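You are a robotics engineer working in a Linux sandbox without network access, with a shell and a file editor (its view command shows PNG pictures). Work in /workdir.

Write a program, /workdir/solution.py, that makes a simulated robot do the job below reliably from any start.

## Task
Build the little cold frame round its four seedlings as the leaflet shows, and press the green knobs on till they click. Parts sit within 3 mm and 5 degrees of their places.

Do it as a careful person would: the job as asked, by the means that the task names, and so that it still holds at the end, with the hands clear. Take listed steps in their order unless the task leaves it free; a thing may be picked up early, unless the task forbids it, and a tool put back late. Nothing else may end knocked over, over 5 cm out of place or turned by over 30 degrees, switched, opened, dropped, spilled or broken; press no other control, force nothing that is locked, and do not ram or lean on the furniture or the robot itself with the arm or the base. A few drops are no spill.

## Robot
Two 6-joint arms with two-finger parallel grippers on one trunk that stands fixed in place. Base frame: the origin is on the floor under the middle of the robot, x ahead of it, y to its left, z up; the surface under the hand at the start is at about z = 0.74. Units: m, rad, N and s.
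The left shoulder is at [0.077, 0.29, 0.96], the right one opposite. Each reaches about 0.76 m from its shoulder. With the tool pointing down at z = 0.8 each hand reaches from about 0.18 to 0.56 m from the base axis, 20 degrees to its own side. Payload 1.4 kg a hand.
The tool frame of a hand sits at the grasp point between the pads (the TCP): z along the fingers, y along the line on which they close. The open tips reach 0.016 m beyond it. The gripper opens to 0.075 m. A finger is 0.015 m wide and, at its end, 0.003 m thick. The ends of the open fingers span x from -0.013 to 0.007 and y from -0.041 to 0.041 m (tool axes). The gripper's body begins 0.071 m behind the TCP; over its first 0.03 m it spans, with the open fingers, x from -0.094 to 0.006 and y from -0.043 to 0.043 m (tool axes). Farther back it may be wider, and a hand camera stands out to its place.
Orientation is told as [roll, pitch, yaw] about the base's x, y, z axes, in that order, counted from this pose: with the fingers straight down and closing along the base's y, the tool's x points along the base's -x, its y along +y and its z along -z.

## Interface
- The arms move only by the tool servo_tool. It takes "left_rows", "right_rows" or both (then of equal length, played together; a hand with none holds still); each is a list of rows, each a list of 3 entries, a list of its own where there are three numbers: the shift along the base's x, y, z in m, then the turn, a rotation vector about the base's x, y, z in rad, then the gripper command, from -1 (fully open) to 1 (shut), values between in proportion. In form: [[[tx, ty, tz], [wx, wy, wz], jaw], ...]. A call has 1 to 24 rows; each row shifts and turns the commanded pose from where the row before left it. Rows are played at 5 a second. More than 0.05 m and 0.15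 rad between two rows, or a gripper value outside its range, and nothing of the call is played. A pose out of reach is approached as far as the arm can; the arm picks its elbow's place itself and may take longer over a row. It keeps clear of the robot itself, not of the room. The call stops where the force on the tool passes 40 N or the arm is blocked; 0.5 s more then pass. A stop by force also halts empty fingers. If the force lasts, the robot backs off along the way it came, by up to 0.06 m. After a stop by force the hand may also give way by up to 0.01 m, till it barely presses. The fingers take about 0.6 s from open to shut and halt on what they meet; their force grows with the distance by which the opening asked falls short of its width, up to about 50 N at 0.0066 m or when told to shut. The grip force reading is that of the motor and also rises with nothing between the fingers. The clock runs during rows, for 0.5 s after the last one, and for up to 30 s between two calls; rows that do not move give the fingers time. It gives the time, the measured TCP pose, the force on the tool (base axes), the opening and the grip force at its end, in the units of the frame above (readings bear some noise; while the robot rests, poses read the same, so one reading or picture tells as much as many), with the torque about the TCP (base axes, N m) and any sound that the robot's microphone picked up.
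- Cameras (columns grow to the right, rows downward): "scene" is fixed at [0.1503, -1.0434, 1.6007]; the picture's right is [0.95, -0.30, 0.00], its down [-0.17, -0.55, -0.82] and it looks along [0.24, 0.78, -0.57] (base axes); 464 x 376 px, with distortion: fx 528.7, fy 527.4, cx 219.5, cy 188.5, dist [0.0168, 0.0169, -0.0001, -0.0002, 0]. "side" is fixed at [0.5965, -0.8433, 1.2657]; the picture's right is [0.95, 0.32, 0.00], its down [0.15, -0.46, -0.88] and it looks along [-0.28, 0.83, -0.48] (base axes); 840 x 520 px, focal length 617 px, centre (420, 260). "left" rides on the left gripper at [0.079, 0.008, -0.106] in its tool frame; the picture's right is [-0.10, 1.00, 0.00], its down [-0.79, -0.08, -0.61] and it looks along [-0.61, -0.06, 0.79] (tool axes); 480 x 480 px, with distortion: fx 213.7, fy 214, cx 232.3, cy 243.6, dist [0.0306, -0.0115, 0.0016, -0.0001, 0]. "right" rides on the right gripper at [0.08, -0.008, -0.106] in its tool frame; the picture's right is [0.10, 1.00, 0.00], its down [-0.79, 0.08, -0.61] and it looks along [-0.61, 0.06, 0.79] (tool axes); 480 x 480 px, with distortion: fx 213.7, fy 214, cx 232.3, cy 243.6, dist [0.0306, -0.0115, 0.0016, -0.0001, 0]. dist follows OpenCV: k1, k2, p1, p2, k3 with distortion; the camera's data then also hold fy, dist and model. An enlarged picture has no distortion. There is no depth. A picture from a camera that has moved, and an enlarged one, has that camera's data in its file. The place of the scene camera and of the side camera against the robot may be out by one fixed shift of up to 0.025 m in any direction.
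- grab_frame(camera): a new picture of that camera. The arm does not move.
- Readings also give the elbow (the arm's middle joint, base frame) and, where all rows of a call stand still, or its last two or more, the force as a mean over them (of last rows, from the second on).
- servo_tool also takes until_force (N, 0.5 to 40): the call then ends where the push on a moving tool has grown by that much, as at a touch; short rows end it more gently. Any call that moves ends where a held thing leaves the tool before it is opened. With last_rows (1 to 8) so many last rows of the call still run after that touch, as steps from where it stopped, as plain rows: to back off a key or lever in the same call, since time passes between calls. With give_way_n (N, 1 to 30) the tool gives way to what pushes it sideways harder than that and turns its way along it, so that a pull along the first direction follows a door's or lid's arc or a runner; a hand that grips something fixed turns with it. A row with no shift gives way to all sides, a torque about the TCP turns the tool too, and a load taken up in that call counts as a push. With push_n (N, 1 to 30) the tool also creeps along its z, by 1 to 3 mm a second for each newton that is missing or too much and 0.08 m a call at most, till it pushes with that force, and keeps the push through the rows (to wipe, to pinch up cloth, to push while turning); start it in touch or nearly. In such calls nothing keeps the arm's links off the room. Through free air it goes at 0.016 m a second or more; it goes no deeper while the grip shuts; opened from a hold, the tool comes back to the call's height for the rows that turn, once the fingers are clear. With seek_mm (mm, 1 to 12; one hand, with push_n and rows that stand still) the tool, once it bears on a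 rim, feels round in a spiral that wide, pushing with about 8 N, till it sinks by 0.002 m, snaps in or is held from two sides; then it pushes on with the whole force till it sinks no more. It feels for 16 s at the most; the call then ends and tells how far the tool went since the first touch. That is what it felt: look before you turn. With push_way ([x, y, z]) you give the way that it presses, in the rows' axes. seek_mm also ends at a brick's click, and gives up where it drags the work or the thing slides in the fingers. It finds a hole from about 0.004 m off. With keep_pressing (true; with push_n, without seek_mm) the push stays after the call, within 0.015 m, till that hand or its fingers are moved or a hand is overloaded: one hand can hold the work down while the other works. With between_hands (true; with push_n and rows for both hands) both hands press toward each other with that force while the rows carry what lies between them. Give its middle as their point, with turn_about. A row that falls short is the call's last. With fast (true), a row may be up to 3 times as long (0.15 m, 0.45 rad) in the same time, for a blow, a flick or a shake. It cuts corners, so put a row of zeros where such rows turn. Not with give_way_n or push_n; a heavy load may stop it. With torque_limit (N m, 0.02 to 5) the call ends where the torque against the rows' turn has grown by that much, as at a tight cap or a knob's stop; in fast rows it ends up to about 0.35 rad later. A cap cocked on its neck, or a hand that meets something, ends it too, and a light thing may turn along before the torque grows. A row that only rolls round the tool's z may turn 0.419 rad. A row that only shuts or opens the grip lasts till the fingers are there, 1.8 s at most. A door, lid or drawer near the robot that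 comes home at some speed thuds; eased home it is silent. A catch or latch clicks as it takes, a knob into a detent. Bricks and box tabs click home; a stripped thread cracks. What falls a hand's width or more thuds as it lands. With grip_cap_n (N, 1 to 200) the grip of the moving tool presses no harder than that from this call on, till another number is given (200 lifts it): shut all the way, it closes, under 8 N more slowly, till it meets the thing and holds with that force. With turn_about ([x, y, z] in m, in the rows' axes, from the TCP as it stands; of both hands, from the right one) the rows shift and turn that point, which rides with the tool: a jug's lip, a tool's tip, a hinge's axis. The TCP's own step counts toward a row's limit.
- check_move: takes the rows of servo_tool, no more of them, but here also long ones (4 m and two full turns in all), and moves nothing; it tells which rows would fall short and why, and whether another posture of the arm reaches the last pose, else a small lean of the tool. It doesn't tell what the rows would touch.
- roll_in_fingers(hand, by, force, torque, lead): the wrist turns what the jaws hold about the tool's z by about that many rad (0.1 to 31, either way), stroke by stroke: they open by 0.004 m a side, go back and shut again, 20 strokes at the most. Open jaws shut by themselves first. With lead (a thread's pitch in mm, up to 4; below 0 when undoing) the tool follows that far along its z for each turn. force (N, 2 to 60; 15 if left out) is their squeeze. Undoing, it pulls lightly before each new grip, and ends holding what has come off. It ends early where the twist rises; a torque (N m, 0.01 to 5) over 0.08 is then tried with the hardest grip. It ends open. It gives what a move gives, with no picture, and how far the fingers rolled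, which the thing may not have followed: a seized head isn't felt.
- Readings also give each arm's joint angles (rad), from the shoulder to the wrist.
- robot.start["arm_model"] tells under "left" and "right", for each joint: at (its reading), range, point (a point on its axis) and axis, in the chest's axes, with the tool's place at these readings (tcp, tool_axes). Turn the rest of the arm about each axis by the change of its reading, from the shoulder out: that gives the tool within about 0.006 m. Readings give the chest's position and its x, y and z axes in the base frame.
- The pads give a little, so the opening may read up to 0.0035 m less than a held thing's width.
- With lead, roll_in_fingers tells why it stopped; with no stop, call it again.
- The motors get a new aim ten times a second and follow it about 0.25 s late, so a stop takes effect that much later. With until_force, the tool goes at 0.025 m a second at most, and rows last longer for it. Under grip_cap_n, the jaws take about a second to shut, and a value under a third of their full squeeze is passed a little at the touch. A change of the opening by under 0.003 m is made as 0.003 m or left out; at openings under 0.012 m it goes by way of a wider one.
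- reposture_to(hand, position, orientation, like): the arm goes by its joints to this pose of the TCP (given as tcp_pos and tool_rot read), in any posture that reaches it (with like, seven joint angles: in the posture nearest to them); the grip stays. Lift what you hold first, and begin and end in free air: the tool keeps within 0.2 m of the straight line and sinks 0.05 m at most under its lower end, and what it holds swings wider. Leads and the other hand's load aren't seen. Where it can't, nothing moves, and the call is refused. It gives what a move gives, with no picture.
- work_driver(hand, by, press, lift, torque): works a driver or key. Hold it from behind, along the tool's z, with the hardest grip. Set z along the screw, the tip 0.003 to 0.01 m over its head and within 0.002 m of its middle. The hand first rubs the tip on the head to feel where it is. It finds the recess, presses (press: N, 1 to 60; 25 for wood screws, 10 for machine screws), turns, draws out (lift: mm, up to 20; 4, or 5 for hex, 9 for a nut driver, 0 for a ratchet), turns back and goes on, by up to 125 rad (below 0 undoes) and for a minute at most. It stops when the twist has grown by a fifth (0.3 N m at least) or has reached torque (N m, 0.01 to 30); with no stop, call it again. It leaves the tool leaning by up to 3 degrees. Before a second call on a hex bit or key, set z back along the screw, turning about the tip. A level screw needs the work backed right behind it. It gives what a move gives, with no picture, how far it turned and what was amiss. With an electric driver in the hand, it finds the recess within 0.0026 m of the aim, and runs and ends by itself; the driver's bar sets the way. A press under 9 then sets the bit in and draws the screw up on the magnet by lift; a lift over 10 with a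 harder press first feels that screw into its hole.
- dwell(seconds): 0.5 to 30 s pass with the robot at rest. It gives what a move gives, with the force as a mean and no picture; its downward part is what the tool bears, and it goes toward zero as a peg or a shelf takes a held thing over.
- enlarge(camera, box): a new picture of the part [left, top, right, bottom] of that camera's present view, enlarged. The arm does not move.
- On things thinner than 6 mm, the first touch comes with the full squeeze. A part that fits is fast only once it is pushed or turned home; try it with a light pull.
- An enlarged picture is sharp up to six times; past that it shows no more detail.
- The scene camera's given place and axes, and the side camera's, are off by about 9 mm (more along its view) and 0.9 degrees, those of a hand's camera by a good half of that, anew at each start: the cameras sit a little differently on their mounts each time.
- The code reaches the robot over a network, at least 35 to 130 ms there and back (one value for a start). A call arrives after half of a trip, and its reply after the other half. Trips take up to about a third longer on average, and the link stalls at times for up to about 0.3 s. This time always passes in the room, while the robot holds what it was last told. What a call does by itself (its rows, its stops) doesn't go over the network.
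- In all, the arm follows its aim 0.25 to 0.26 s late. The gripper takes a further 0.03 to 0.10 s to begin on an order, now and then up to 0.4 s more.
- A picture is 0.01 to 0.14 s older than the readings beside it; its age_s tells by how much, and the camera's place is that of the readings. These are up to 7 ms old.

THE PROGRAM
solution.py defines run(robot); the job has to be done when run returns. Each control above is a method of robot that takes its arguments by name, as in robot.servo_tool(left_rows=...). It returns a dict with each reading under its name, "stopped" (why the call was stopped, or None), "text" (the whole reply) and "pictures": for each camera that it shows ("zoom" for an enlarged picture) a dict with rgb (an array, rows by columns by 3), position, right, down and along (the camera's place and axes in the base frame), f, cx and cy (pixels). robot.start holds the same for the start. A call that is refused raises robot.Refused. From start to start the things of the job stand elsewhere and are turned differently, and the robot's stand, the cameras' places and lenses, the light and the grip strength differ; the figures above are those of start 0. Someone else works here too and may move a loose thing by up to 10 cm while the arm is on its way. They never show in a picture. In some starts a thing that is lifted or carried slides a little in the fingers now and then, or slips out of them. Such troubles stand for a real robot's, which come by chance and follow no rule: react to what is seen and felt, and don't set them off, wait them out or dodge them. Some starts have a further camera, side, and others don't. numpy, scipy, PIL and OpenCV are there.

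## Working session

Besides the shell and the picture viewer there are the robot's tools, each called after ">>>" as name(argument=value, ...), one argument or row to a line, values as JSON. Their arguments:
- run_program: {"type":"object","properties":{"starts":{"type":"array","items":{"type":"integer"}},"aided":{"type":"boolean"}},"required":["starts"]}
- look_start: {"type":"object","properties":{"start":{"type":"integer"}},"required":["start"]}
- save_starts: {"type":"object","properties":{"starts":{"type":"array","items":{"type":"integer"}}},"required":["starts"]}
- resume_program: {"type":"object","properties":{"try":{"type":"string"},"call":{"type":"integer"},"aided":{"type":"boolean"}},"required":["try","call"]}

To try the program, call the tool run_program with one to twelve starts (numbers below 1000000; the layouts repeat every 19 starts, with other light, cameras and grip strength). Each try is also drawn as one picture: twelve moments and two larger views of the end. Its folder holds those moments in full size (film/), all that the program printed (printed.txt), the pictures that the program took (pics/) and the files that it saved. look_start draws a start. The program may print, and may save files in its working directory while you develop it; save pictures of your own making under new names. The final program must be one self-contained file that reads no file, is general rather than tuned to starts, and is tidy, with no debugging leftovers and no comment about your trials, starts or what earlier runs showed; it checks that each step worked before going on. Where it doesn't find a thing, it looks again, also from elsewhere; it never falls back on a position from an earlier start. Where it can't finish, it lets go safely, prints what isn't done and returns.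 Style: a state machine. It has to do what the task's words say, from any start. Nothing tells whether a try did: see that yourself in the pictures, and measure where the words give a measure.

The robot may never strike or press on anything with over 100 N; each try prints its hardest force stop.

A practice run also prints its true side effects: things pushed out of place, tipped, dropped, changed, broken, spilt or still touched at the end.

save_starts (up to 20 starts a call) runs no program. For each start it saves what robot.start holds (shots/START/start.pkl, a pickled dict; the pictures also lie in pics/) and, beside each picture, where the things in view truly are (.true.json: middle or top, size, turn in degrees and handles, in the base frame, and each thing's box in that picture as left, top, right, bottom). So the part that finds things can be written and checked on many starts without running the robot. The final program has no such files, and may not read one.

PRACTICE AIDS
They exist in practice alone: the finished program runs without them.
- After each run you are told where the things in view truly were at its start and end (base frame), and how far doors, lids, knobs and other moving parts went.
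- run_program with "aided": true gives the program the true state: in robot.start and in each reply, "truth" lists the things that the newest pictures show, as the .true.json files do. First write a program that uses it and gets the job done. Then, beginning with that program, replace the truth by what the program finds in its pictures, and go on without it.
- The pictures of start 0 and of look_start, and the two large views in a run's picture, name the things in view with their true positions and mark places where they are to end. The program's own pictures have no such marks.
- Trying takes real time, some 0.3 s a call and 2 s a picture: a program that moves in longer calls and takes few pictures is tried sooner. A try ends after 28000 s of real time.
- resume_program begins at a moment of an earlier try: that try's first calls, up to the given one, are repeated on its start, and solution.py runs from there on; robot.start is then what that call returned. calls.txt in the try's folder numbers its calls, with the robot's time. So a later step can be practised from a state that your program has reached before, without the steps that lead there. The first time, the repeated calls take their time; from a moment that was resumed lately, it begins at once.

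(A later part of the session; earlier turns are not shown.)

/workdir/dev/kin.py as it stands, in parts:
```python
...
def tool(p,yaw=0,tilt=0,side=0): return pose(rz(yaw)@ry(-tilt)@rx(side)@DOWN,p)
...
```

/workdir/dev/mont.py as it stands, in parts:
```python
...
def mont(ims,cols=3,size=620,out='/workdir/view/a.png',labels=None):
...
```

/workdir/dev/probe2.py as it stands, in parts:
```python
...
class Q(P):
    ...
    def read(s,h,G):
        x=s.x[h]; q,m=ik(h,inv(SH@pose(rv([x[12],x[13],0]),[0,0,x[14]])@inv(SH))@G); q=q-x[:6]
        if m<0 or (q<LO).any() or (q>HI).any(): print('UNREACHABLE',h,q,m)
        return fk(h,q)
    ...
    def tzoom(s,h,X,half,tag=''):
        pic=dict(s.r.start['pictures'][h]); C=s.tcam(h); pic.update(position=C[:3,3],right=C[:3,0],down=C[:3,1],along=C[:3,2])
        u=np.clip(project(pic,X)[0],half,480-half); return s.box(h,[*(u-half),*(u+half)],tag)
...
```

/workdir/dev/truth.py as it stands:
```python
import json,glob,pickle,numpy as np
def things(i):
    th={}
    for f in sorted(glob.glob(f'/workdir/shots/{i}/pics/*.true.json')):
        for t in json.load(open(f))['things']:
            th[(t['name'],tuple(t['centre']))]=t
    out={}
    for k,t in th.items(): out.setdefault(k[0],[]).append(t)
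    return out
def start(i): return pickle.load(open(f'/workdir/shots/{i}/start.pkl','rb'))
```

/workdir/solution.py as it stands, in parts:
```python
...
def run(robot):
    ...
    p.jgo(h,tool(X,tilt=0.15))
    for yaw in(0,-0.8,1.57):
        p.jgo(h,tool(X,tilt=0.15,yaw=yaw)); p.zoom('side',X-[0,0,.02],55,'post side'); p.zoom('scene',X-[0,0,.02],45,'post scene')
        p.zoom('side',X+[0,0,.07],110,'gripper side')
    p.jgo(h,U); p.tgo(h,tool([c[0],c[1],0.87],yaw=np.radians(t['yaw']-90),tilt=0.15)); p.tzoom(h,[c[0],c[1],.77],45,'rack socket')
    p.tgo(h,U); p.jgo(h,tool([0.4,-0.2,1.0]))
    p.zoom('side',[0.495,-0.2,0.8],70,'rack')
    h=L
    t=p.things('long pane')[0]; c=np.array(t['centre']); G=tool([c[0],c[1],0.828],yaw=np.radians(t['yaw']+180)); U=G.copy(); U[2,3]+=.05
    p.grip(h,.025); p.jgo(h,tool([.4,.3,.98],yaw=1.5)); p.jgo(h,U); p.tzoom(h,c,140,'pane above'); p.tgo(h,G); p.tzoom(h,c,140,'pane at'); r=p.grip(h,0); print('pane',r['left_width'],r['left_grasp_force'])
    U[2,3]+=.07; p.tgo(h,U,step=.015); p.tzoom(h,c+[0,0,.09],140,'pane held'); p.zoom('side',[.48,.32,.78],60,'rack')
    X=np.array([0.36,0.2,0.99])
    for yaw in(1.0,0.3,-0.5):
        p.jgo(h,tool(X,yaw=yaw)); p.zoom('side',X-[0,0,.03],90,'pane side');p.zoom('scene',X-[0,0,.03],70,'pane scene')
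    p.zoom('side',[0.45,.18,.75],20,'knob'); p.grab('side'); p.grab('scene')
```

View /workdir/view/a.png

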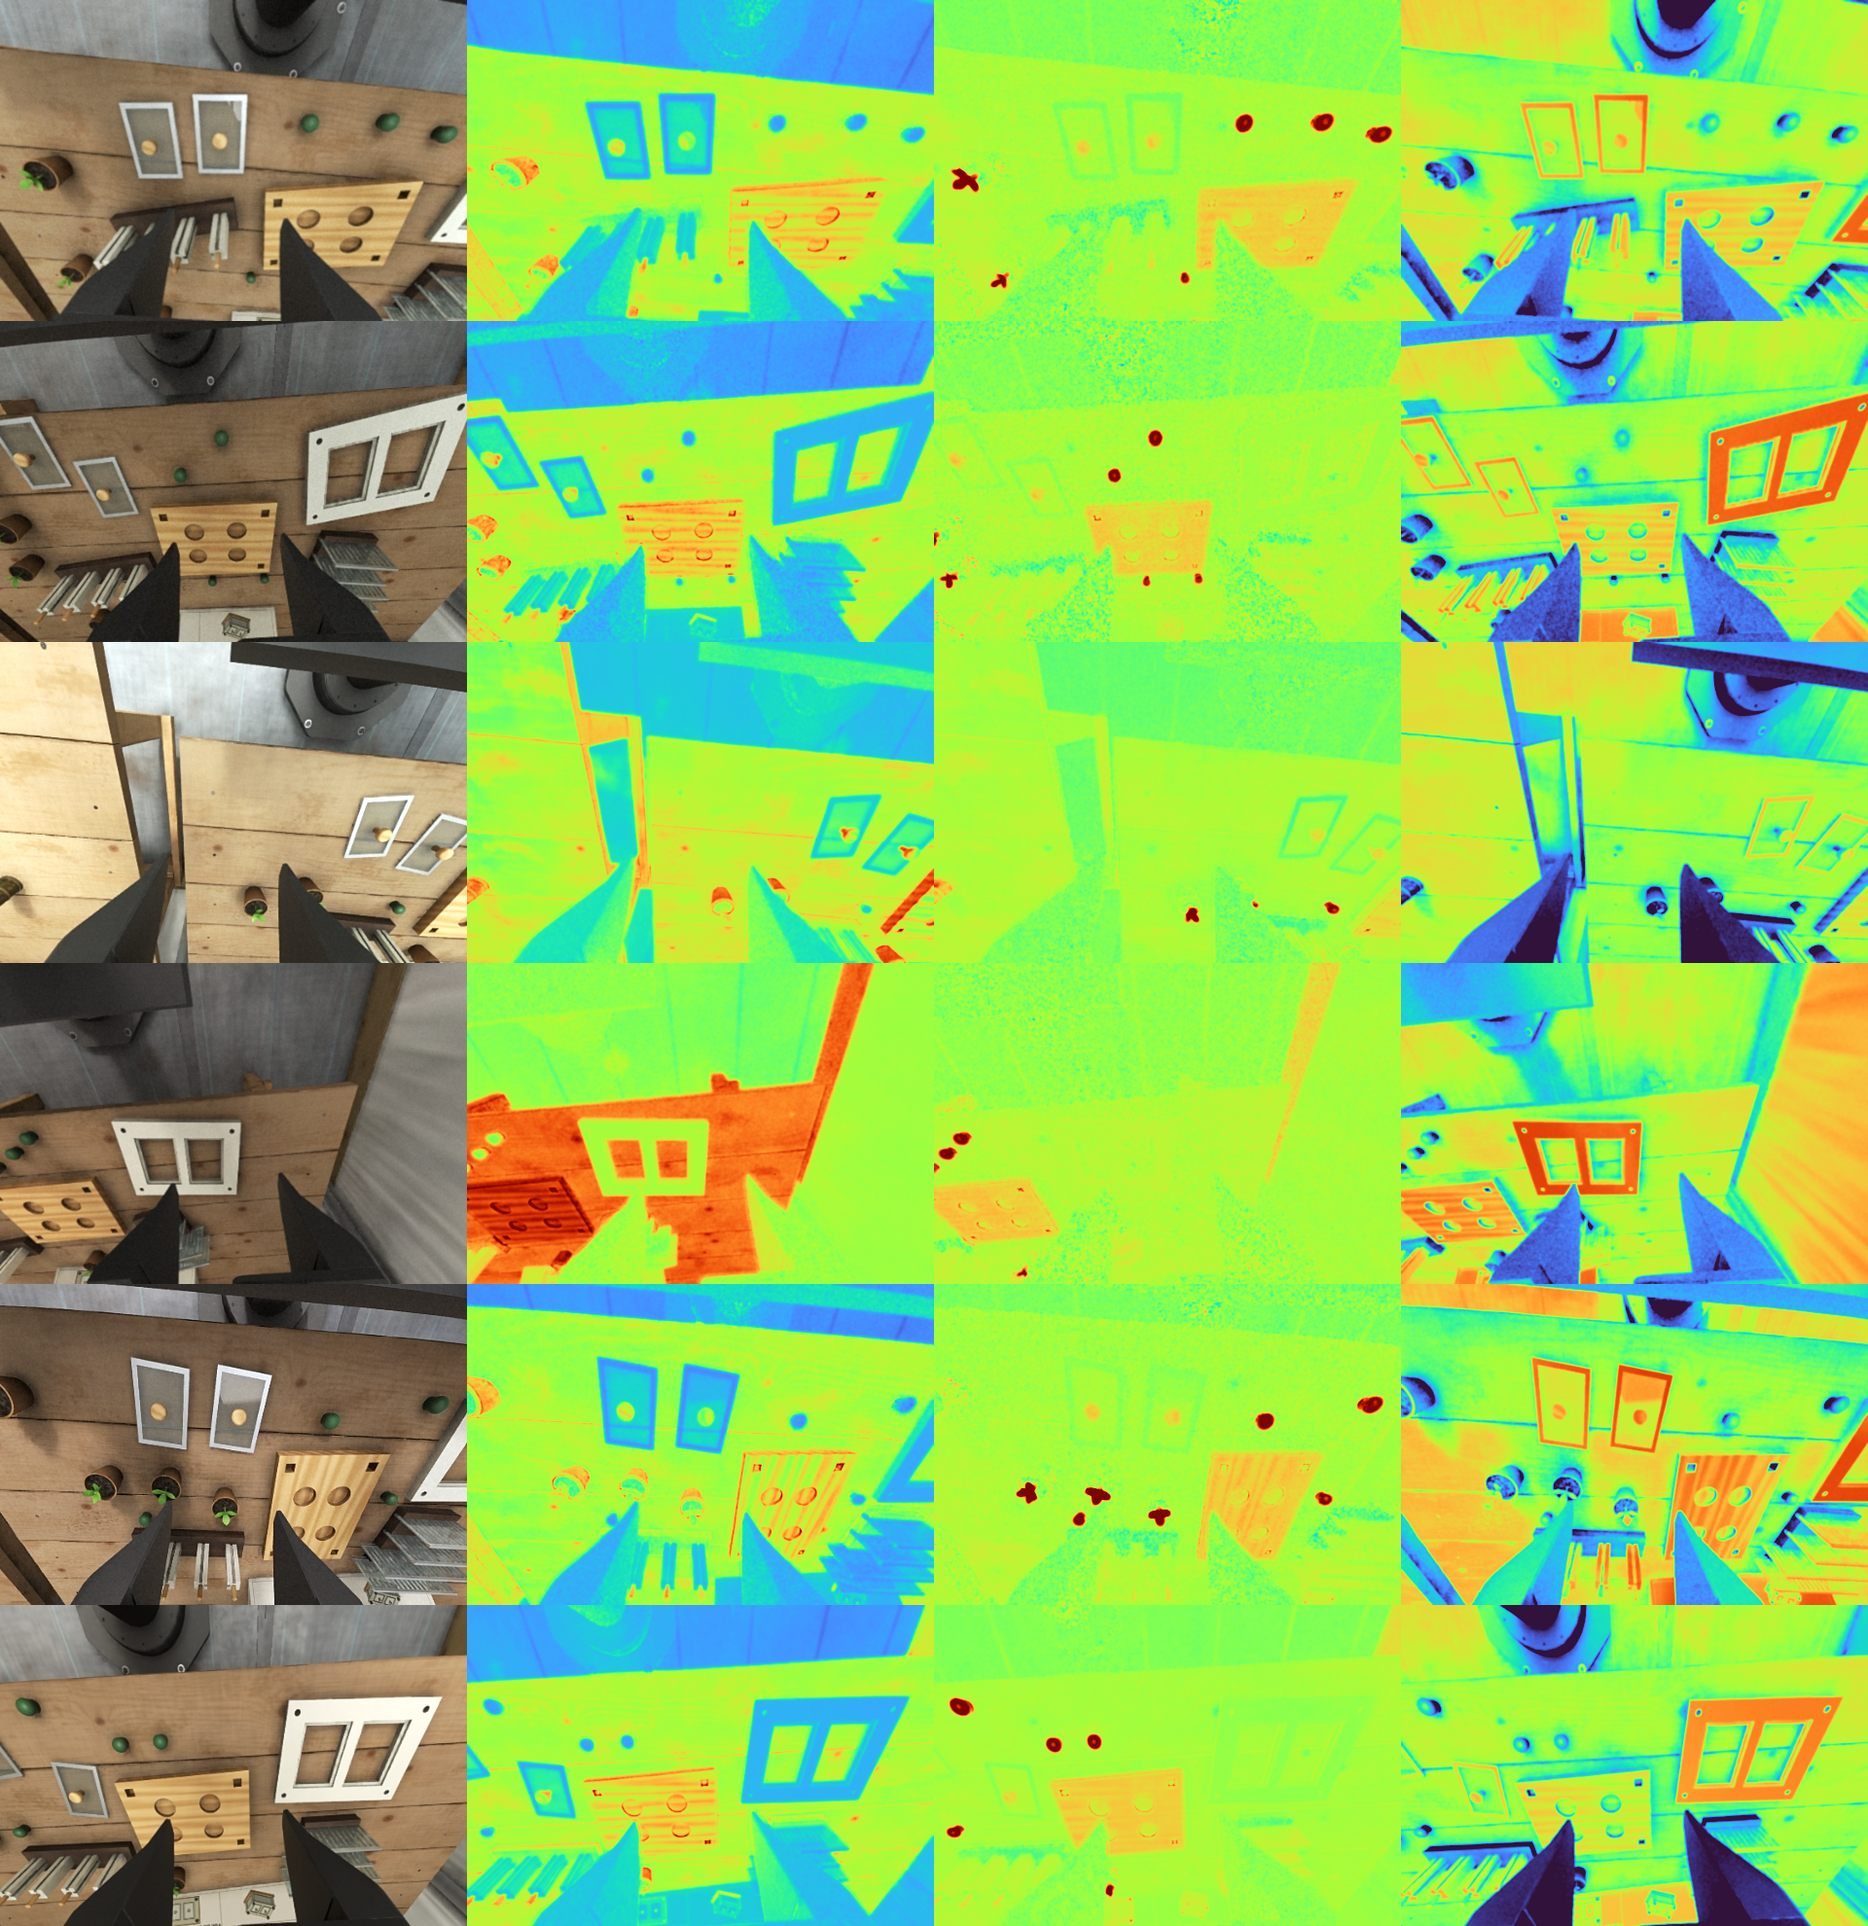

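```bash
mkdir -p /workdir/src && cd /workdir/src && cat > a_geometry.py <<'E'
import itertools

import cv2
import numpy as np
from scipy.optimize import least_squares
from scipy.spatial import ConvexHull
from scipy.spatial.transform import Rotation

# ----------------------------------------------------------------------------
# Poses: 4 x 4 matrices, single or stacked. Lengths are in metres.
# ----------------------------------------------------------------------------

MM = 0.001
DEG = np.pi / 180
TABLE = 0.74


def shift(x=0.0, y=0.0, z=0.0):
    offset = np.stack(np.broadcast_arrays(x, y, z), -1)
    pose = np.tile(np.eye(4), offset.shape[:-1] + (1, 1))
    pose[..., :3, 3] = offset
    return pose


def turn(axis, angle):
    i, j = {'x': (1, 2), 'y': (2, 0), 'z': (0, 1)}[axis]
    pose = np.tile(np.eye(4), np.shape(angle) + (1, 1))
    pose[..., i, i] = pose[..., j, j] = np.cos(angle)
    pose[..., j, i] = np.sin(angle)
    pose[..., i, j] = -np.sin(angle)
    return pose


def twist(step):
    """The pose that six numbers give: a shift and a rotation vector."""
    step = np.array(step, float)
    pose = shift(step[..., 0], step[..., 1], step[..., 2])
    pose[..., :3, :3] = Rotation.from_rotvec(step[..., 3:]).as_matrix()
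    return pose


def untwist(pose):
    return np.concatenate([pose[..., :3, 3], Rotation.from_matrix(pose[..., :3, :3]).as_rotvec()], -1)


def inverse(pose):
    return np.linalg.inv(pose)


def carry(pose, points):
    return points @ np.swapaxes(pose[..., :3, :3], -1, -2) + pose[..., None, :3, 3]


def step_between(start, end):
    """Shift and rotation vector, both in the world's axes, from one pose to another."""
    step = untwist(end @ inverse(start))
    step[..., :3] = end[..., :3, 3] - start[..., :3, 3]
    return step


def stepped(pose, step):
    moved = twist(step)
    moved[..., :3, :3] = moved[..., :3, :3] @ pose[..., :3, :3]
    moved[..., :3, 3] += pose[..., :3, 3]
    return moved


def norm(vectors):
    return np.linalg.norm(vectors, axis=-1)


def unit(vectors):
    return vectors / (norm(vectors)[..., None] + 1e-12)


def heading(pose):
    return np.arctan2(pose[..., 1, 0], pose[..., 0, 0])


def lean(pose):
    return np.arccos(np.clip(pose[..., 2, 2], -1, 1))


def upright(pose, height):
    return shift(pose[0, 3], pose[1, 3], height) @ turn('z', heading(pose))


def grid(*axes):
    return np.array(list(itertools.product(*axes)), float)
E
cat > b_shapes.py <<'E'
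from a_geometry import *

# ----------------------------------------------------------------------------
# Shapes. They are written down in millimetres.
# ----------------------------------------------------------------------------

ANY, PINE, PALE, GREEN, BLACK = (0, 0, 0), (1, 1, 0), (0, 0, 1), (-1, 0, 0), (-1, -1, -1)


def block(x, y, z):
    """Corners of a box; each argument is a half size or a range."""
    return grid(*[(-a, a) if np.isscalar(a) else a for a in (x, y, z)])


def ring(radius, z, x=0.0, y=0.0, count=12):
    angle = np.arange(count) * 2 * np.pi / count
    return np.stack([x + radius * np.cos(angle), y + radius * np.sin(angle), z + 0 * angle], 1)


def drum(*profile, x=0.0):
    return np.vstack([ring(radius, z, x) for z, radius in profile])


def oblong(half_x, half_y, z, x=0.0, y=0.0):
    return np.array([(x + a * half_x, y + b * half_y, z) for a, b in ((-1, -1), (1, -1), (1, 1), (-1, 1))])


def line(start, end, tint=ANY, spacing=4.0):
    """Edge samples: place, direction, and the colour that grows toward the left of the edge."""
    start, end = np.array(start, float), np.array(end, float)
    length = norm(end - start)
    count = max(1, round(length / spacing))
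    along = 0.5 + ((np.arange(count) + 0.5) / count - 0.5) * max(0.0, 1 - 1 / length)
    places = (start + along[:, None] * (end - start)) * MM
    return np.hstack([places, np.tile(np.r_[unit(end - start), tint], (count, 1))])


def outline(corners, tint=ANY, spacing=4.0):
    return np.vstack([line(a, b, tint, spacing) for a, b in zip(corners, np.roll(corners, -1, 0))])


def circle(radius, z, x=0.0, y=0.0, tint=ANY, count=24):
    along = np.cross((0, 0, 1), ring(1, 0, count=count))
    return np.hstack([ring(radius, z, x, y, count) * MM, along, np.tile(tint, (count, 1))])


def uprights(corners, height, spacing=4.0):
    return np.vstack([line(corner, corner + np.array([0, 0, height]), ANY, spacing) for corner in corners])


def skin(corners, spacing):
    """Points spread over the surface of a convex solid."""
    points = []
    for triangle in corners[ConvexHull(corners).simplices]:
        count = int(norm(triangle - np.roll(triangle, 1, 0)).max() / spacing * 1.5) + 1
        shares = grid(range(count + 1), range(count + 1))
        shares = shares[shares.sum(1) <= count] / count
        points.append(triangle[0] + shares @ (triangle[1:] - triangle[0]))
    points = np.vstack([corners] + points)
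    kept = np.unique(np.round(points / spacing), axis=0, return_index=True)[1]
    return points[np.union1d(kept, np.arange(len(corners)))]


class Shape:
    """Convex solids for collisions and shadows, edges for fitting, colour marks for searching.

    cones: (z0, r0, z1, r1) and balls: (z, r), both on the z axis, give edges that depend on the eye.
    marks: (colour map, weight, points); symmetry: the turn that leaves the look unchanged, 0 for any.
    """

    def __init__(self, solids, edges=(), cones=(), balls=(), marks=(), symmetry=np.pi, spacing=10.0):
        self.solids = [np.array(corners, float) * MM for corners in solids]
        faces = [np.unique(ConvexHull(corners).equations.round(6), axis=0) for corners in self.solids]
        self.planes = np.stack([np.resize(f, (max(map(len, faces)), 4)) for f in faces])
        self.skin = np.vstack([skin(corners, spacing * MM) for corners in self.solids])
        self.centre = (self.skin.min(0) + self.skin.max(0)) / 2
        self.radius = norm(self.skin - self.centre).max()
        self.edges = np.vstack([np.zeros((0, 9)), *edges])
        self.cones, self.balls = np.array(cones) * MM, np.array(balls) * MM
        self.marks = [(name, weight, np.array(points, float) * MM) for name, weight, points in marks]
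        self.symmetry = symmetry

    def edges_from(self, eye):
        edges = [self.edges]
        for z0, r0, z1, r1 in self.cones:
            share, side = grid(np.linspace(0.1, 0.9, max(3, int((z1 - z0) / 0.0025))), (-1, 1)).T
            z, radius, slope = z0 + share * (z1 - z0), r0 + share * (r1 - r0), (r0 - r1) / (z1 - z0)
            cosine = (radius + slope * (z - eye[2])) / (norm(eye[:2]) + 1e-6)
            angle = np.arctan2(eye[1], eye[0]) + side * np.arccos(cosine.clip(-1, 1))
            places = np.stack([radius * np.cos(angle), radius * np.sin(angle), z], 1)
            along = unit(np.cross(np.stack([np.cos(angle), np.sin(angle), slope + 0 * z], 1), places - eye))
            edges.append(np.hstack([places, along, 0 * along])[abs(cosine) < 0.95])
        for z, radius in self.balls:
            toward = eye - (0, 0, z)
            sine = radius / norm(toward)
            across = unit(np.cross(toward, (0.01, 0.02, 1)))
            outward = ring(1, 0, count=36) @ np.stack([across, np.cross(unit(toward), across), 0 * across])
            places = (0, 0, z) + radius * (sine * unit(toward) + np.sqrt(1 - sine ** 2) * outward)
            edges.append(np.hstack([places, np.cross(unit(toward), outward), np.tile(GREEN, (36, 1))]))
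        return np.vstack(edges)

    def distance(self, points):
        """Distance of points in the shape's frame from it; too small off the corners, below 0 inside."""
        heights = points @ self.planes[..., :3].reshape(-1, 3).T + self.planes[..., 3].ravel()
        return heights.reshape(points.shape[:-1] + self.planes.shape[:2]).max(-1).min(-1)

    def hides(self, points, eye, margin):
        """Which points the shape, grown by the margin, hides from the eye."""
        normals, offsets = self.planes[..., :3], self.planes[..., 3] - margin
        height = np.einsum('nk,spk->nsp', points, normals) + offsets
        rate = normals @ eye + offsets - height
        crossing = -height / np.where(rate == 0, 1e-12, rate)
        enter = np.where(rate < 0, crossing, 0).max(-1).clip(0, None)
        leave = np.where(rate >= 0, crossing, 1).min(-1).clip(None, 1)
        return (enter < leave).any(-1)


CORNERS = [(95, 65), (-95, 65), (-95, -65), (95, -65)]
WELLS = [(42, 30), (-42, 30), (-42, -30), (42, -30)]
POST_HOLES = [-84, -28, 28, 84]
PANE_SLOTS = [-60, -20, 20, 60]
BOARD, POST_HEIGHT, PEG_TOP, TENON, FRAME_HEIGHT, PANE_HEIGHT = 22.0, 91.5, 119.0, 15.0, 16.0, 91.0


def border(half_x, half_y, z):
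    return outline(oblong(half_x, half_y, z), spacing=25)[:, :3] / MM


def base_shape():
    """The origin is in the middle of the top face."""
    edges = [outline(oblong(115, 85, 0), PINE)]
    edges += [outline(oblong(7.3, 7.3, 0, x, y)[::-1], PINE, 2.5) for x, y in CORNERS]
    edges += [circle(19.4, 0, x, y) for x, y in WELLS]
    marks = [('pine', 1, border(105, 75, 0)), ('pine', -1, border(130, 100, 0))]
    return Shape([block(115, 85, (-BOARD, 0))], edges, marks=marks, spacing=15)


def pot_shape():
    edges = [circle(23, 42.5, count=36), circle(20.9, 42.5, count=36), circle(17.2, 0, count=36)]
    marks = [('leaf', 1, ring(4, 62, count=4)), ('dark', 0.5, ring(12, 38, count=6)), ('dark', 0.3, ring(8, 14, count=4))]
    solids = [drum((0, 17.2), (42.5, 23)), drum((52, 3), (62, 17), (72, 10))]
    return Shape(solids, edges, cones=[(0, 17.2, 42.5, 23)], marks=marks, symmetry=0, spacing=8)


def post_shape():
    """The origin is at the shoulder; the grooves face +x and +y."""
    section = np.array([(-11, -11), (11, -11), (11, -2.65), (6, -2.65), (6, 2.65), (11, 2.65), (11, 11),
                        (2.65, 11), (2.65, 6), (-2.65, 6), (-2.65, 11), (-11, 11)])
    foot = np.c_[section, np.zeros(12)]
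    edges = [outline(foot + (0, 0, POST_HEIGHT), ANY, 2), uprights(foot[[0, 1, 2, 5, 6, 7, 10, 11]], POST_HEIGHT, 6)]
    edges += [line(foot[k], foot[(k + 1) % 12], ANY, 2) for k in (0, 1, 5, 6, 10, 11)]
    edges += [outline(oblong(7, 7, 2 - TENON), ANY, 2), uprights(oblong(7, 7, 2 - TENON), TENON - 2, 2)]
    solids = [block(11, 11, (0, POST_HEIGHT)), block(7, 7, (2 - TENON, 0)),
              drum((POST_HEIGHT, 4), (PEG_TOP - 2, 4), (PEG_TOP, 2))]
    return Shape(solids, edges, cones=[(POST_HEIGHT, 4, PEG_TOP - 2, 4)], symmetry=2 * np.pi, spacing=7)


def pane_shape(length):
    """The origin is in the middle of the lower edge, which runs along x. Only the two strips are opaque."""
    edges, strips = [], [(1.5, 7.5), (PANE_HEIGHT - 7.5, PANE_HEIGHT - 1.5)]
    for low, high in strips:
        for z in (low, high):
            corners = oblong(length / 2, 2.1, z)
            edges += [line(corners[k], corners[(k + 1) % 4], ANY, 1.2 if k % 2 else 6) for k in range(4)]
        edges.append(uprights(oblong(length / 2, 2.1, low), high - low, 2))
    shape = Shape([block(length / 2, 2.1, (0, PANE_HEIGHT))], edges, spacing=8)
    shape.opaque = Shape([block(length / 2, 2.1, strip) for strip in strips])
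    return shape


def frame_shape():
    edges = [outline(oblong(110, 80, FRAME_HEIGHT), PALE)]
    edges += [circle(4.6, FRAME_HEIGHT, x, y, BLACK, 12) for x, y in CORNERS]
    edges += [outline(oblong(36.5, 52, FRAME_HEIGHT, x)) for x in (-44.5, 44.5)]
    rails = [(110, (-80, -52)), (110, (52, 80)), ((-110, -81), 52), ((81, 110), 52), (8, 52)]
    solids = [block(x, y, (0, FRAME_HEIGHT)) for x, y in rails]
    solids += [block(x, y, (0, 10.3)) for x, y in [(81, (-52, -47)), (81, (47, 52)), ((-81, -76), 47), ((76, 81), 47), (13, 47)]]
    marks = [('pale', 1, np.vstack([border(100, 70, 16), grid([0], (-30, 0, 30), [16])])),
             ('pale', -0.5, border(126, 96, 8)), ('pale', -0.5, grid((-45, 45), (-20, 0, 20), [5]))]
    return Shape(solids, edges, marks=marks, spacing=12)


def knob_shape():
    marks = [('knob', 1, np.vstack([ring(4, 16, count=4), [(0, 0, 8)]])), ('knob', -1, ring(24, 14, count=8))]
    solids = [drum((0, 8), (11, 8)), drum((10, 7.5), (16.5, 10), (24, 6.5))]
    return Shape(solids, [circle(8, 0)], [(0, 8, 10, 8)], [(16.5, 10)], marks, symmetry=0, spacing=6)


def lid_shape():
    edges = [outline(oblong(35.5, 51, 4), PALE, 3), outline(oblong(29.2, 44.7, 4)[::-1], PALE, 3)]
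    marks = [('pale', 1, border(31, 46.5, 4)), ('pale', -0.7, border(44, 60, 2)), ('pale', -0.3, [(0, 0, 26)])]
    solids = [block(35.5, 51, (0, 4)), drum((4, 5), (20, 5)), drum((20, 8), (25, 10), (31, 6))]
    return Shape(solids, edges, marks=marks)


def post_rack_shape():
    """The posts stand in a row along y."""
    edges = [outline(oblong(28, 110, BOARD)), outline(oblong(28, 110, 0))]
    marks = [('pale', 1, grid([0], POST_HOLES, (45, 75, 105))), ('dark', 0.7, border(21, 103, BOARD)),
             ('pale', -0.3, grid([0], (-120, -56, 0, 56, 120), [105]))]
    return Shape([block(28, 110, (0, BOARD))], edges, marks=marks, spacing=15)


def pane_rack_shape():
    """The slots run along x; the long panes stand toward +y."""
    edges = [outline(oblong(56, 75, BOARD)), outline(oblong(56, 75, 0))]
    panes = np.vstack([grid(np.linspace(-1, 1, 4) * (80 if y > 0 else 50), [y], (30, 90)) for y in PANE_SLOTS])
    marks = [('pale', 1, panes), ('pale', -0.7, np.vstack([border(105, 85, 90), grid((-80, 80), [-55], (30, 90))])),
             ('dark', 0.3, border(50, 70, 12))]
    return Shape([block(56, 75, (0, BOARD))], edges, marks=marks, symmetry=2 * np.pi, spacing=15)


SHAPES = {'base': base_shape(), 'pot': pot_shape(), 'post': post_shape(), 'long pane': pane_shape(177),
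          'short pane': pane_shape(117), 'frame': frame_shape(), 'knob': knob_shape(), 'lid': lid_shape(),
          'post rack': post_rack_shape(), 'pane rack': pane_rack_shape()}


class Thing:
    def __init__(self, kind, pose, shape=None):
        self.kind, self.pose, self.shape = kind, pose, shape or SHAPES[kind]
E
cat > c_vision.py <<'E'
from b_shapes import *

# ----------------------------------------------------------------------------
# Vision: a colour search finds things, an edge fit measures them.
# ----------------------------------------------------------------------------

WORK_AREA = (0.18, 0.84, -0.6, 0.68)
CELL = 4 * MM


def camera_pose(picture):
    pose = shift(*picture['position'])
    pose[:3, :3] = Rotation.from_matrix(np.transpose([picture[k] for k in ('right', 'down', 'along')])).as_matrix()
    return pose


def project(picture, pose, points):
    """Pixels and depths of points in the world, for a camera at the pose."""
    seen = carry(inverse(pose), points)
    depth = np.maximum(seen[..., 2], 0.005)
    return seen[..., :2] / depth[..., None] * picture['f'] + (picture['cx'], picture['cy']), depth


def lookup(image, pixels):
    flat = pixels.reshape(len(pixels), -1, 2).astype(np.float32)
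    values = cv2.remap(image, flat, None, cv2.INTER_LINEAR, borderMode=cv2.BORDER_REPLICATE)
    return values.reshape(pixels.shape[:-1] + image.shape[2:])


def ramp(values, low, high):
    return np.clip((values - low) / (high - low), 0, 1)


class View:
    """A picture, its camera's pose, and the part of it that the robot's solids (screens) leave clear."""

    def __init__(self, picture, pose, screens=(), table_colour=None):
        self.picture, self.pose, self.table_colour = picture, pose, table_colour
        self.rgb = picture['rgb'].astype(np.float32)
        self.maps = None
        self.clear = np.zeros(self.rgb.shape[:2], np.float32)
        self.clear[3:-3, 3:-3] = 1
        for corners in screens:
            pixels, depth = self.project(corners)
            if depth.max() > 0.02:
                cv2.fillConvexPoly(self.clear, cv2.convexHull(pixels.astype(np.int32)), 0)
        self.clear = cv2.erode(self.clear, np.ones((5, 5), np.uint8))

    def project(self, points):
        return project(self.picture, self.pose, points)

    def colours(self):
        """Warmth, greenness and brightness."""
        red, green, blue = np.moveaxis(np.log(cv2.GaussianBlur(self.rgb, (0, 0), 0.9) + 6), 2, 0)
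        return np.dstack([red - blue, green - (red + blue) / 2, (red + green + blue) / 3])

    def measure_table(self):
        pixels = self.project(grid(np.arange(0.25, 0.7, 0.01), np.arange(-0.45, 0.5, 0.01), [TABLE]))[0]
        colours = lookup(self.colours(), pixels)[lookup(self.clear, pixels) > 0.5]
        wood = colours[colours[:, 0] > np.percentile(colours[:, 0], 70) - 0.15]
        self.table_colour = np.median(wood, 0)

    def colour_map(self, name):
        if self.maps is None:
            warm, green, light = np.moveaxis(self.colours() - self.table_colour.astype(np.float32), 2, 0)
            cold, plant = ramp(warm, -0.1, -0.3), ramp(green, 0.13, 0.25)
            self.maps = {'pale': cold * (1 - plant) * ramp(light, -0.8, -0.4), 'dark': ramp(light, -0.25, -0.6),
                         'pine': ramp(green, 0.02, 0.06) * ramp(warm, -0.1, 0.05) * ramp(light, -0.3, 0.0) * (1 - plant),
                         'knob': plant * ramp(warm, -0.2, -0.4), 'leaf': plant * ramp(warm, -0.4, -0.2)}
        return self.maps[name]


def search(shape, views, area=WORK_AREA, level=TABLE, count=4):
    """Upright poses at which the shape's colour marks match the views, the best first, with their scores."""
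    pad = int(max(norm(points[:, :2]).max() for _, _, points in shape.marks) / CELL) + 2
    xs, ys = [np.arange(low - pad * CELL, high + pad * CELL, CELL) for low, high in (area[:2], area[2:])]
    plane = np.dstack([*np.meshgrid(xs, ys, indexing='ij'), np.zeros((len(xs), len(ys)))])
    layers = {}
    for name, z in {(name, z) for name, _, points in shape.marks for z in points[:, 2]}:
        total, weight = 0.0, 1e-3
        for view in views:
            pixels, depth = view.project(plane + (0, 0, level + z))
            trust = lookup(view.clear, pixels) * (0.4 / np.maximum(depth, 0.2)).astype(np.float32)
            total, weight = total + trust * lookup(view.colour_map(name), pixels), weight + trust
        layers[name, z] = total / weight
    yaws = np.arange(0, shape.symmetry, 6 * DEG) if shape.symmetry else [0.0]
    scores = np.zeros((len(yaws), len(xs) - 2 * pad, len(ys) - 2 * pad), np.float32)
    for score, yaw in zip(scores, yaws):
        for name, weight, points in shape.marks:
            for (i, j), z in zip(np.round(carry(turn('z', yaw), points)[:, :2] / CELL).astype(int) + pad, points[:, 2]):
                score += layers[name, z][i:i + score.shape[0], j:j + score.shape[1]] * (weight / len(points))
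    scores /= sum(weight for _, weight, _ in shape.marks if weight > 0)
    found, apart = [], int(min(shape.radius, 0.04) / CELL) + 1
    for _ in range(count):
        k, i, j = np.unravel_index(scores.argmax(), scores.shape)
        found.append((shift(xs[i + pad], ys[j + pad], level) @ turn('z', yaws[k]), float(scores[k, i, j])))
        scores[:, max(i - apart, 0):i + apart, max(j - apart, 0):j + apart] = -1
    return found


def spread(x=0.0, y=0.0, z=0.0, roll=0.0, pitch=0.0, yaw=0.0, about=None):
    """How far a pose may be off (mm and degrees), along and about the axes of a frame in the thing."""
    sizes = np.array([x * MM, y * MM, z * MM, roll * DEG, pitch * DEG, yaw * DEG])
    axes, pivot = (np.eye(3), np.zeros(3)) if about is None else (about[:3, :3], about[:3, 3])
    columns = np.block([[axes, np.cross(pivot, axes.T).T], [np.zeros((3, 3)), axes]])
    return (columns * sizes)[:, sizes > 0]


def visible_edges(thing, view, others):
    """The thing's edge samples that nothing hides in the view."""
    eye = view.pose[:3, 3]
    own_eye = carry(inverse(thing.pose), eye[None])[0]
    edges = thing.shape.edges_from(own_eye)
    edges = edges[~getattr(thing.shape, 'opaque', thing.shape).hides(edges[:, :3], own_eye, -0.25 * MM)]
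    places = carry(thing.pose, edges[:, :3])
    shown = lookup(view.clear, view.project(places)[0]) > 0.5
    rays = unit(places - eye)
    for other in others:
        centre = carry(other.pose, other.shape.centre[None])[0] - eye
        near = shown & (norm(np.cross(rays, centre)) < other.shape.radius + 0.002)
        if other is not thing and near.any():
            inward = inverse(other.pose)
            starts = carry(inward, places[near] - 0.002 * rays[near])
            shown[near] = ~other.shape.hides(starts, carry(inward, eye[None])[0], 0.5 * MM)
    return edges[shown]


class Probe:
    """The edges that a picture shows across a thing's edge samples, and how a change of pose moves the samples."""

    def __init__(self, view, pose, edges, reach):
        local = inverse(view.pose) @ pose
        points, along = carry(local, edges[:, :3]), edges[:, 3:6] @ local[:3, :3].T
        depth, focal = np.maximum(points[:, 2:], 0.005), view.picture['f']
        flat = points[:, :2] / depth
        tangent = unit(along[:, :2] - flat * along[:, 2:])
        self.normal = tangent[:, ::-1] * (1, -1)
        self.pixels = flat * focal + (view.picture['cx'], view.picture['cy'])
        pull = np.hstack([self.normal, -(self.normal * flat).sum(1, keepdims=True)]) * focal / depth @ local[:3, :3]
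        self.jacobian = np.hstack([pull, np.cross(edges[:, :3], pull)])
        self.scale = focal / depth[:, 0]
        self.view, self.tangent, self.tints = view, tangent, edges[:, 6:]

    def scan(self, half):
        """Offsets (pixels) of the edges within half a width, and their strengths from 0 to 1."""
        offsets = np.arange(-half - 1, half + 1.01, 0.5)
        across = self.pixels[:, None] + offsets[:, None] * self.normal[:, None]
        profile = sum(lookup(self.view.rgb, across + k * self.tangent[:, None]) for k in (-1.5, -0.5, 0.5, 1.5)) / 4
        slope = profile[:, 2:] - profile[:, :-2]
        size = norm(slope) * (np.einsum('nkc,nc->nk', slope, self.tints) >= 0)
        size = cv2.GaussianBlur(size, (5, 1), 1.0)
        before, middle, after = size[:, :-2], size[:, 1:-1], size[:, 2:]
        peak = (middle > before) & (middle >= after)
        exact = offsets[2:-2] + peak * 0.25 * (before - after) / np.minimum(before - 2 * middle + after, -1e-6)
        contrast = middle / (profile[:, 2:-2].mean(2) + 40)
        return exact, peak * ramp(contrast, 0.015, 0.1)
E
```

```text
(no output)
```

```bash
cd /workdir/src && python - <<'E'
s=open('c_vision.py').read()
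s=s.replace("def __init__(self, view, pose, edges, reach):","def __init__(self, view, pose, edges):")
s+='''

def attract(jacobian, offsets, strengths, start, steps, widths):
    """Draws each of the trial steps toward the nearest edges. Gives the best one and its share of samples on an edge."""
    rows, middle = np.arange(len(jacobian)), (offsets.shape[1] - 1) / 2
    pairs = (jacobian[:, :, None] * jacobian[:, None]).reshape(len(rows), -1)
    for width in widths:
        bell = np.exp(-0.5 * (np.arange(-int(6 * width), int(6 * width) + 1) / (2 * width)) ** 2)[None]
        pull, aim = [cv2.filter2D(table, -1, bell, borderType=cv2.BORDER_CONSTANT)
                     for table in (strengths.astype(float), strengths * offsets)]
        for _ in range(3):
            bins = np.round(2 * steps @ jacobian.T + middle).astype(int).clip(0, offsets.shape[1] - 1)
            support = pull[rows, bins].clip(1e-6, None)
            weights = support / (support + 0.3) * (20 / len(rows)) / (0.35 * width) ** 2
            normal = (weights @ pairs).reshape(len(steps), len(start), -1) + np.eye(len(start))
            slope = (weights * aim[rows, bins] / support) @ jacobian - start
            steps = np.linalg.solve(normal, slope[..., None])[..., 0]
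    shares = support.clip(0, 1).mean(1)
    best = (shares - 0.004 * norm(steps + start) ** 2).argmax()
    return steps[best], shares[best]


def fit(thing, views, freedom, others=()):
    """The thing's pose that best matches the views' edges, within the freedom, and the share of it that matches."""
    trial, amounts, share = Thing(thing.kind, thing.pose, thing.shape), np.zeros(freedom.shape[1]), 0.0
    others = [other for other in others if other is not thing]
    for boldness, count in ((1.0, 120), (0.2, 20), (0.0, 1)):
        seen = [(view, visible_edges(trial, view, others)) for view in views]
        probes = [Probe(view, trial.pose, edges) for view, edges in seen if len(edges) >= 8]
        if not probes:
            return thing.pose, 0.0
        jacobian = np.vstack([probe.jacobian for probe in probes]) @ freedom
        doubt = min(boldness * np.percentile(norm(jacobian), 80), 25.0)
        offsets, strengths = [np.vstack(part) for part in zip(*[probe.scan(int(2.5 * doubt) + 4) for probe in probes])]
        steps = np.random.default_rng(0).normal(0, 1.1 * boldness, (count, len(amounts)))
        steps[0] = 0
        widths = np.geomspace(max(doubt / 4, 1.0), 1.0 if boldness else 0.7, 3)
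        step, share = attract(jacobian, offsets, strengths, amounts, steps, widths)
        trial.pose, amounts = trial.pose @ twist(freedom @ step), amounts + step
    return trial.pose, float(share * min(1.0, len(jacobian) / 40))
'''
open('c_vision.py','w').write(s)
E
cat > d_arm.py <<'E'
from c_vision import *

# ----------------------------------------------------------------------------
# The arms: kinematics, solids and motion.
# ----------------------------------------------------------------------------

UPPER_ARM, FOREARM, WRIST, ELBOW_BEND = 0.264, 0.2522, 0.0739, 0.2402
FINGER_TIP = shift(0.044, 0, 0.1664)
LOWER = np.array([-2.583, -1.536, 0.035, -1.536, 0.035, -2.059])
UPPER = np.array([3.019, 2.059, 3.054, 1.536, 3.107, 2.059])
DOWN = turn('y', np.pi)
SHOULDER = shift(z=0.96)
OPEN = 0.075

FINGER_SECTIONS = [((-8, 7), 3, 16), ((-23, 8), 5, -2), ((-40, 10), 8, -20), ((-58, 11), 14, -35),
                   ((-92, 13), 18, -49), ((-92, 13), 18, -62)]
FINGER = Shape([np.vstack([grid(x, (0, y), [z]) for x, y, z in pair]) for pair in zip(FINGER_SECTIONS, FINGER_SECTIONS[1:])],
               spacing=7)
PALM = Shape([block((-94, 12), 48, (-95, -53)), drum((-190, 31), (-95, 31), x=-44), block((-14, 70), 12, (-112, -100)),
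              carry(shift(79, 0, -106) @ turn('y', -0.66), block(12, 20, 12))], spacing=14)
LINKS = [Shape([block(40, 40, (-40, 300))], spacing=40), Shape([block(42, 36, (-30, 280))], spacing=25),
         Shape([block((-92, 36), 36, (-30, 108))], spacing=20)]


def chain(side, joints):
    """Poses of the upper arm, the forearm, the wrist and the tool. The side is 1 on the right and -1 on the left."""
    q = np.moveaxis(joints, -1, 0)
    upper = shift(0.06, -0.3 * side) @ SHOULDER @ turn('z', side * q[0]) @ shift(0.02) @ turn('y', q[1])
    fore = upper @ shift(z=UPPER_ARM) @ turn('y', q[2] - ELBOW_BEND)
    wrist = fore @ shift(z=FOREARM) @ turn('y', q[3] + ELBOW_BEND)
    return upper, fore, wrist, wrist @ shift(z=WRIST) @ turn('x', side * (q[4] - np.pi / 2)) @ turn('z', side * q[5]) @ FINGER_TIP


def solve(side, tool):
    """Joint angles for a pose of the tool, and by how much the arm could stretch farther."""
    hand = inverse(shift(0.06, -0.3 * side) @ SHOULDER) @ tool @ inverse(FINGER_TIP)
    swing = np.arctan2(hand[..., 1, 3], hand[..., 0, 3])
    hand = turn('z', -swing) @ hand
    sway, pitch = -np.arcsin(hand[..., 1, 2].clip(-1, 1)), np.arctan2(hand[..., 0, 2], hand[..., 2, 2]) % (2 * np.pi)
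    roll = heading(turn('x', -sway) @ turn('y', -pitch) @ hand)
    out, up = hand[..., 0, 3] - 0.02 - WRIST * np.sin(pitch), hand[..., 2, 3] - WRIST * np.cos(pitch)
    span = np.hypot(out, up)
    elbow = np.arccos(((span ** 2 - UPPER_ARM ** 2 - FOREARM ** 2) / (2 * UPPER_ARM * FOREARM)).clip(-1, 1))
    lift = np.arctan2(out, up) - np.arctan2(FOREARM * np.sin(elbow), UPPER_ARM + FOREARM * np.cos(elbow))
    joints = [side * swing, lift, elbow + ELBOW_BEND, pitch - lift - elbow - ELBOW_BEND, side * sway + np.pi / 2, side * roll]
    return np.stack(joints, -1), UPPER_ARM + FOREARM - span


def hand_pose(point, bearing, tilt):
    """The tool at the point, leaning from the vertical so that the fingers point toward the bearing."""
    return shift(*np.moveaxis(np.asarray(point), -1, 0)) @ turn('z', bearing) @ turn('y', -tilt) @ DOWN


def finger_poses(opening):
    return shift(y=opening / 2), shift(y=-opening / 2) @ np.diag([1.0, -1.0, 1.0, 1.0])
E
cat > ../dev/t_base.py <<'E'
import sys,time; sys.path.insert(0,'/workdir/src')
from d_arm import *
from truth import *; from mont import mont
np.set_printoptions(precision=2,suppress=True,linewidth=170)
def undist(p):
    K=np.array([[p['f'],0,p['cx']],[0,p['fy'],p['cy']],[0,0,1]]); K2=K.copy(); K2[1,1]=p['f']
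    return dict(p,rgb=cv2.undistort(p['rgb'],K,np.array(p['dist'],float),None,K2))
def draw(v,things,scale=1,others=()):
    im=cv2.resize((v.rgb*(0.6+0.4*v.clear[...,None])).astype(np.uint8),None,fx=scale,fy=scale,interpolation=cv2.INTER_CUBIC)
    for t in things:
        e=visible_edges(t,v,others)
        for p in v.project(carry(t.pose,e[:,:3]))[0]: cv2.circle(im,tuple(np.clip((p+.5)*scale*8-4,-1e5,1e5).astype(int)),6,(255,0,255),-1,cv2.LINE_AA,3)
    return im
if __name__=='__main__':
  ims=[]
  for i in range(19):
    d=start(i); b=things(i)['frame base'][0]
    for h,side in(('left',-1),('right',1)):
        p=undist(d['pictures'][h]); T=chain(side,np.array(d[h+'_joint angles'])[[0,1,3,4,5,6]])[3]
        scr=[carry(T@F,s) for F in finger_poses(OPEN) for s in FINGER.solids]+[carry(T,s) for s in PALM.solids[:2]]
        t0=time.time(); v=View(p,camera_pose(p),scr); v.measure_table()
        (pose,sc),*_=search(SHAPES['base'],[v],level=TABLE+.022); t1=time.time()
        t=Thing('base',pose); ray=unit(carry(inverse(pose),v.pose[None,:3,3])[0])
        fr=np.c_[spread(6,6,6,3,3,3),np.r_[ray*.02,0,0,0]]
        t.pose,sh=fit(t,[v],fr)
        print(i,h[0],round(sc,2),round(sh,2),(t.pose[:3,3]-b['centre']-[0,0,.011])*1000,round(np.degrees(lean(t.pose)),1),round(t1-t0,2),round(time.time()-t1,2))
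        if sc>.3: ims.append(draw(v,[t]))
  mont(ims[:20],5,380)
E
cd ../dev; python t_base.py
```

```text
0 l 0.85 1.0 [-8.4   3.51 -3.53] 1.7 0.06 0.02
0 r 0.76 0.96 [ 0.01 15.95 10.07] 2.8 0.05 0.02
1 l 0.72 0.98 [-2.39 -8.26 -8.43] 1.8 0.06 0.02
1 r 0.32 0.92 [-44.84  -1.92  10.64] 2.5 0.04 0.01
2 l 0.88 0.97 [ -3.65 -18.61   1.93] 2.9 0.04 0.02
2 r 0.85 0.94 [-3.88  5.    3.94] 2.4 0.05 0.02
3 l 0.83 0.94 [-13.26   3.12   5.16] 2.2 0.04 0.02
3 r 0.06 0.16 [ -38.68 -403.1    -3.09] 2.3 0.05 0.02
4 l 0.61 0.9 [27.93 14.65  1.75] 3.3 0.06 0.02
4 r 0.69 0.89 [-14.28   6.59  -5.19] 1.0 0.05 0.01
5 l 0.52 0.88 [8.13 6.86 5.02] 5.5 0.05 0.01
5 r 0.76 0.96 [ 30.01 -13.06  -2.82] 3.7 0.05 0.02
6 l 0.79 0.99 [-1.46 -4.17 10.81] 2.1 0.05 0.02
6 r 0.78 0.97 [-20.33   1.64   3.3 ] 2.3 0.05 0.02
7 l 0.73 0.94 [22.26 -3.69  0.63] 3.2 0.05 0.02
7 r 0.17 0.97 [  0.1  -22.09  -7.01] 1.7 0.05 0.01
8 l 0.75 0.97 [-1.22  8.07 -8.7 ] 1.8 0.05 0.02
8 r 0.72 0.91 [14.82  5.82 24.26] 3.6 0.05 0.02
9 l 0.24 0.88 [-27.14  -1.31  -2.83] 1.5 0.04 0.01
9 r 0.25 0.97 [-8.11 -7.65  6.9 ] 0.3 0.04 0.01
10 l 0.78 0.97 [ 5.17 11.76  0.23] 2.7 0.05 0.02
10 r 0.55 0.9 [-4.2  22.47 15.65] 4.0 0.04 0.02
11 l 0.61 0.94 [ -2.6   16.64 -11.38] 3.3 0.05 0.02
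11 r 0.24 0.95 [ 2.12  4.19 -1.51] 2.7 0.04 0.01
12 l 0.59 0.15 [40.27  1.99  2.92] 1.6 0.05 0.02
12 r 0.76 0.97 [-1.08 13.49  5.15] 3.2 0.05 0.02
13 l 0.71 0.93 [ 4.06 -4.07 -2.68] 2.0 0.05 0.01
13 r 0.68 0.93 [-17.37   8.11   6.22] 1.2 0.04 0.02
14 l 0.85 0.98 [ -6.23 -18.17   5.24] 2.6 0.06 0.02
14 r 0.12 0.31 [ 118.21 -153.17   -1.8 ] 8.1 0.05 0.02
15 l 0.83 0.96 [ 2.18 -9.86  3.22] 2.1 0.05 0.02
15 r 0.28 0.83 [  3.79 -51.96  -1.76] 0.9 0.05 0.01
16 l 0.72 0.98 [  4.57 -13.75  13.3 ] 2.9 0.05 0.02
16 r 0.73 0.99 [ 3.32 -0.39 -6.19] 1.9 0.05 0.02
17 l 0.78 0.94 [-11.23 -12.66 -15.38] 3.4 0.05 0.01
17 r 0.76 0.97 [ -9.78   4.11 -12.92] 1.0 0.04 0.02
18 l 0.82 0.95 [ 0.31  8.29 -8.54] 1.3 0.05 0.02
18 r 0.7 0.85 [6.95 9.25 9.34] 2.0 0.05 0.02
```

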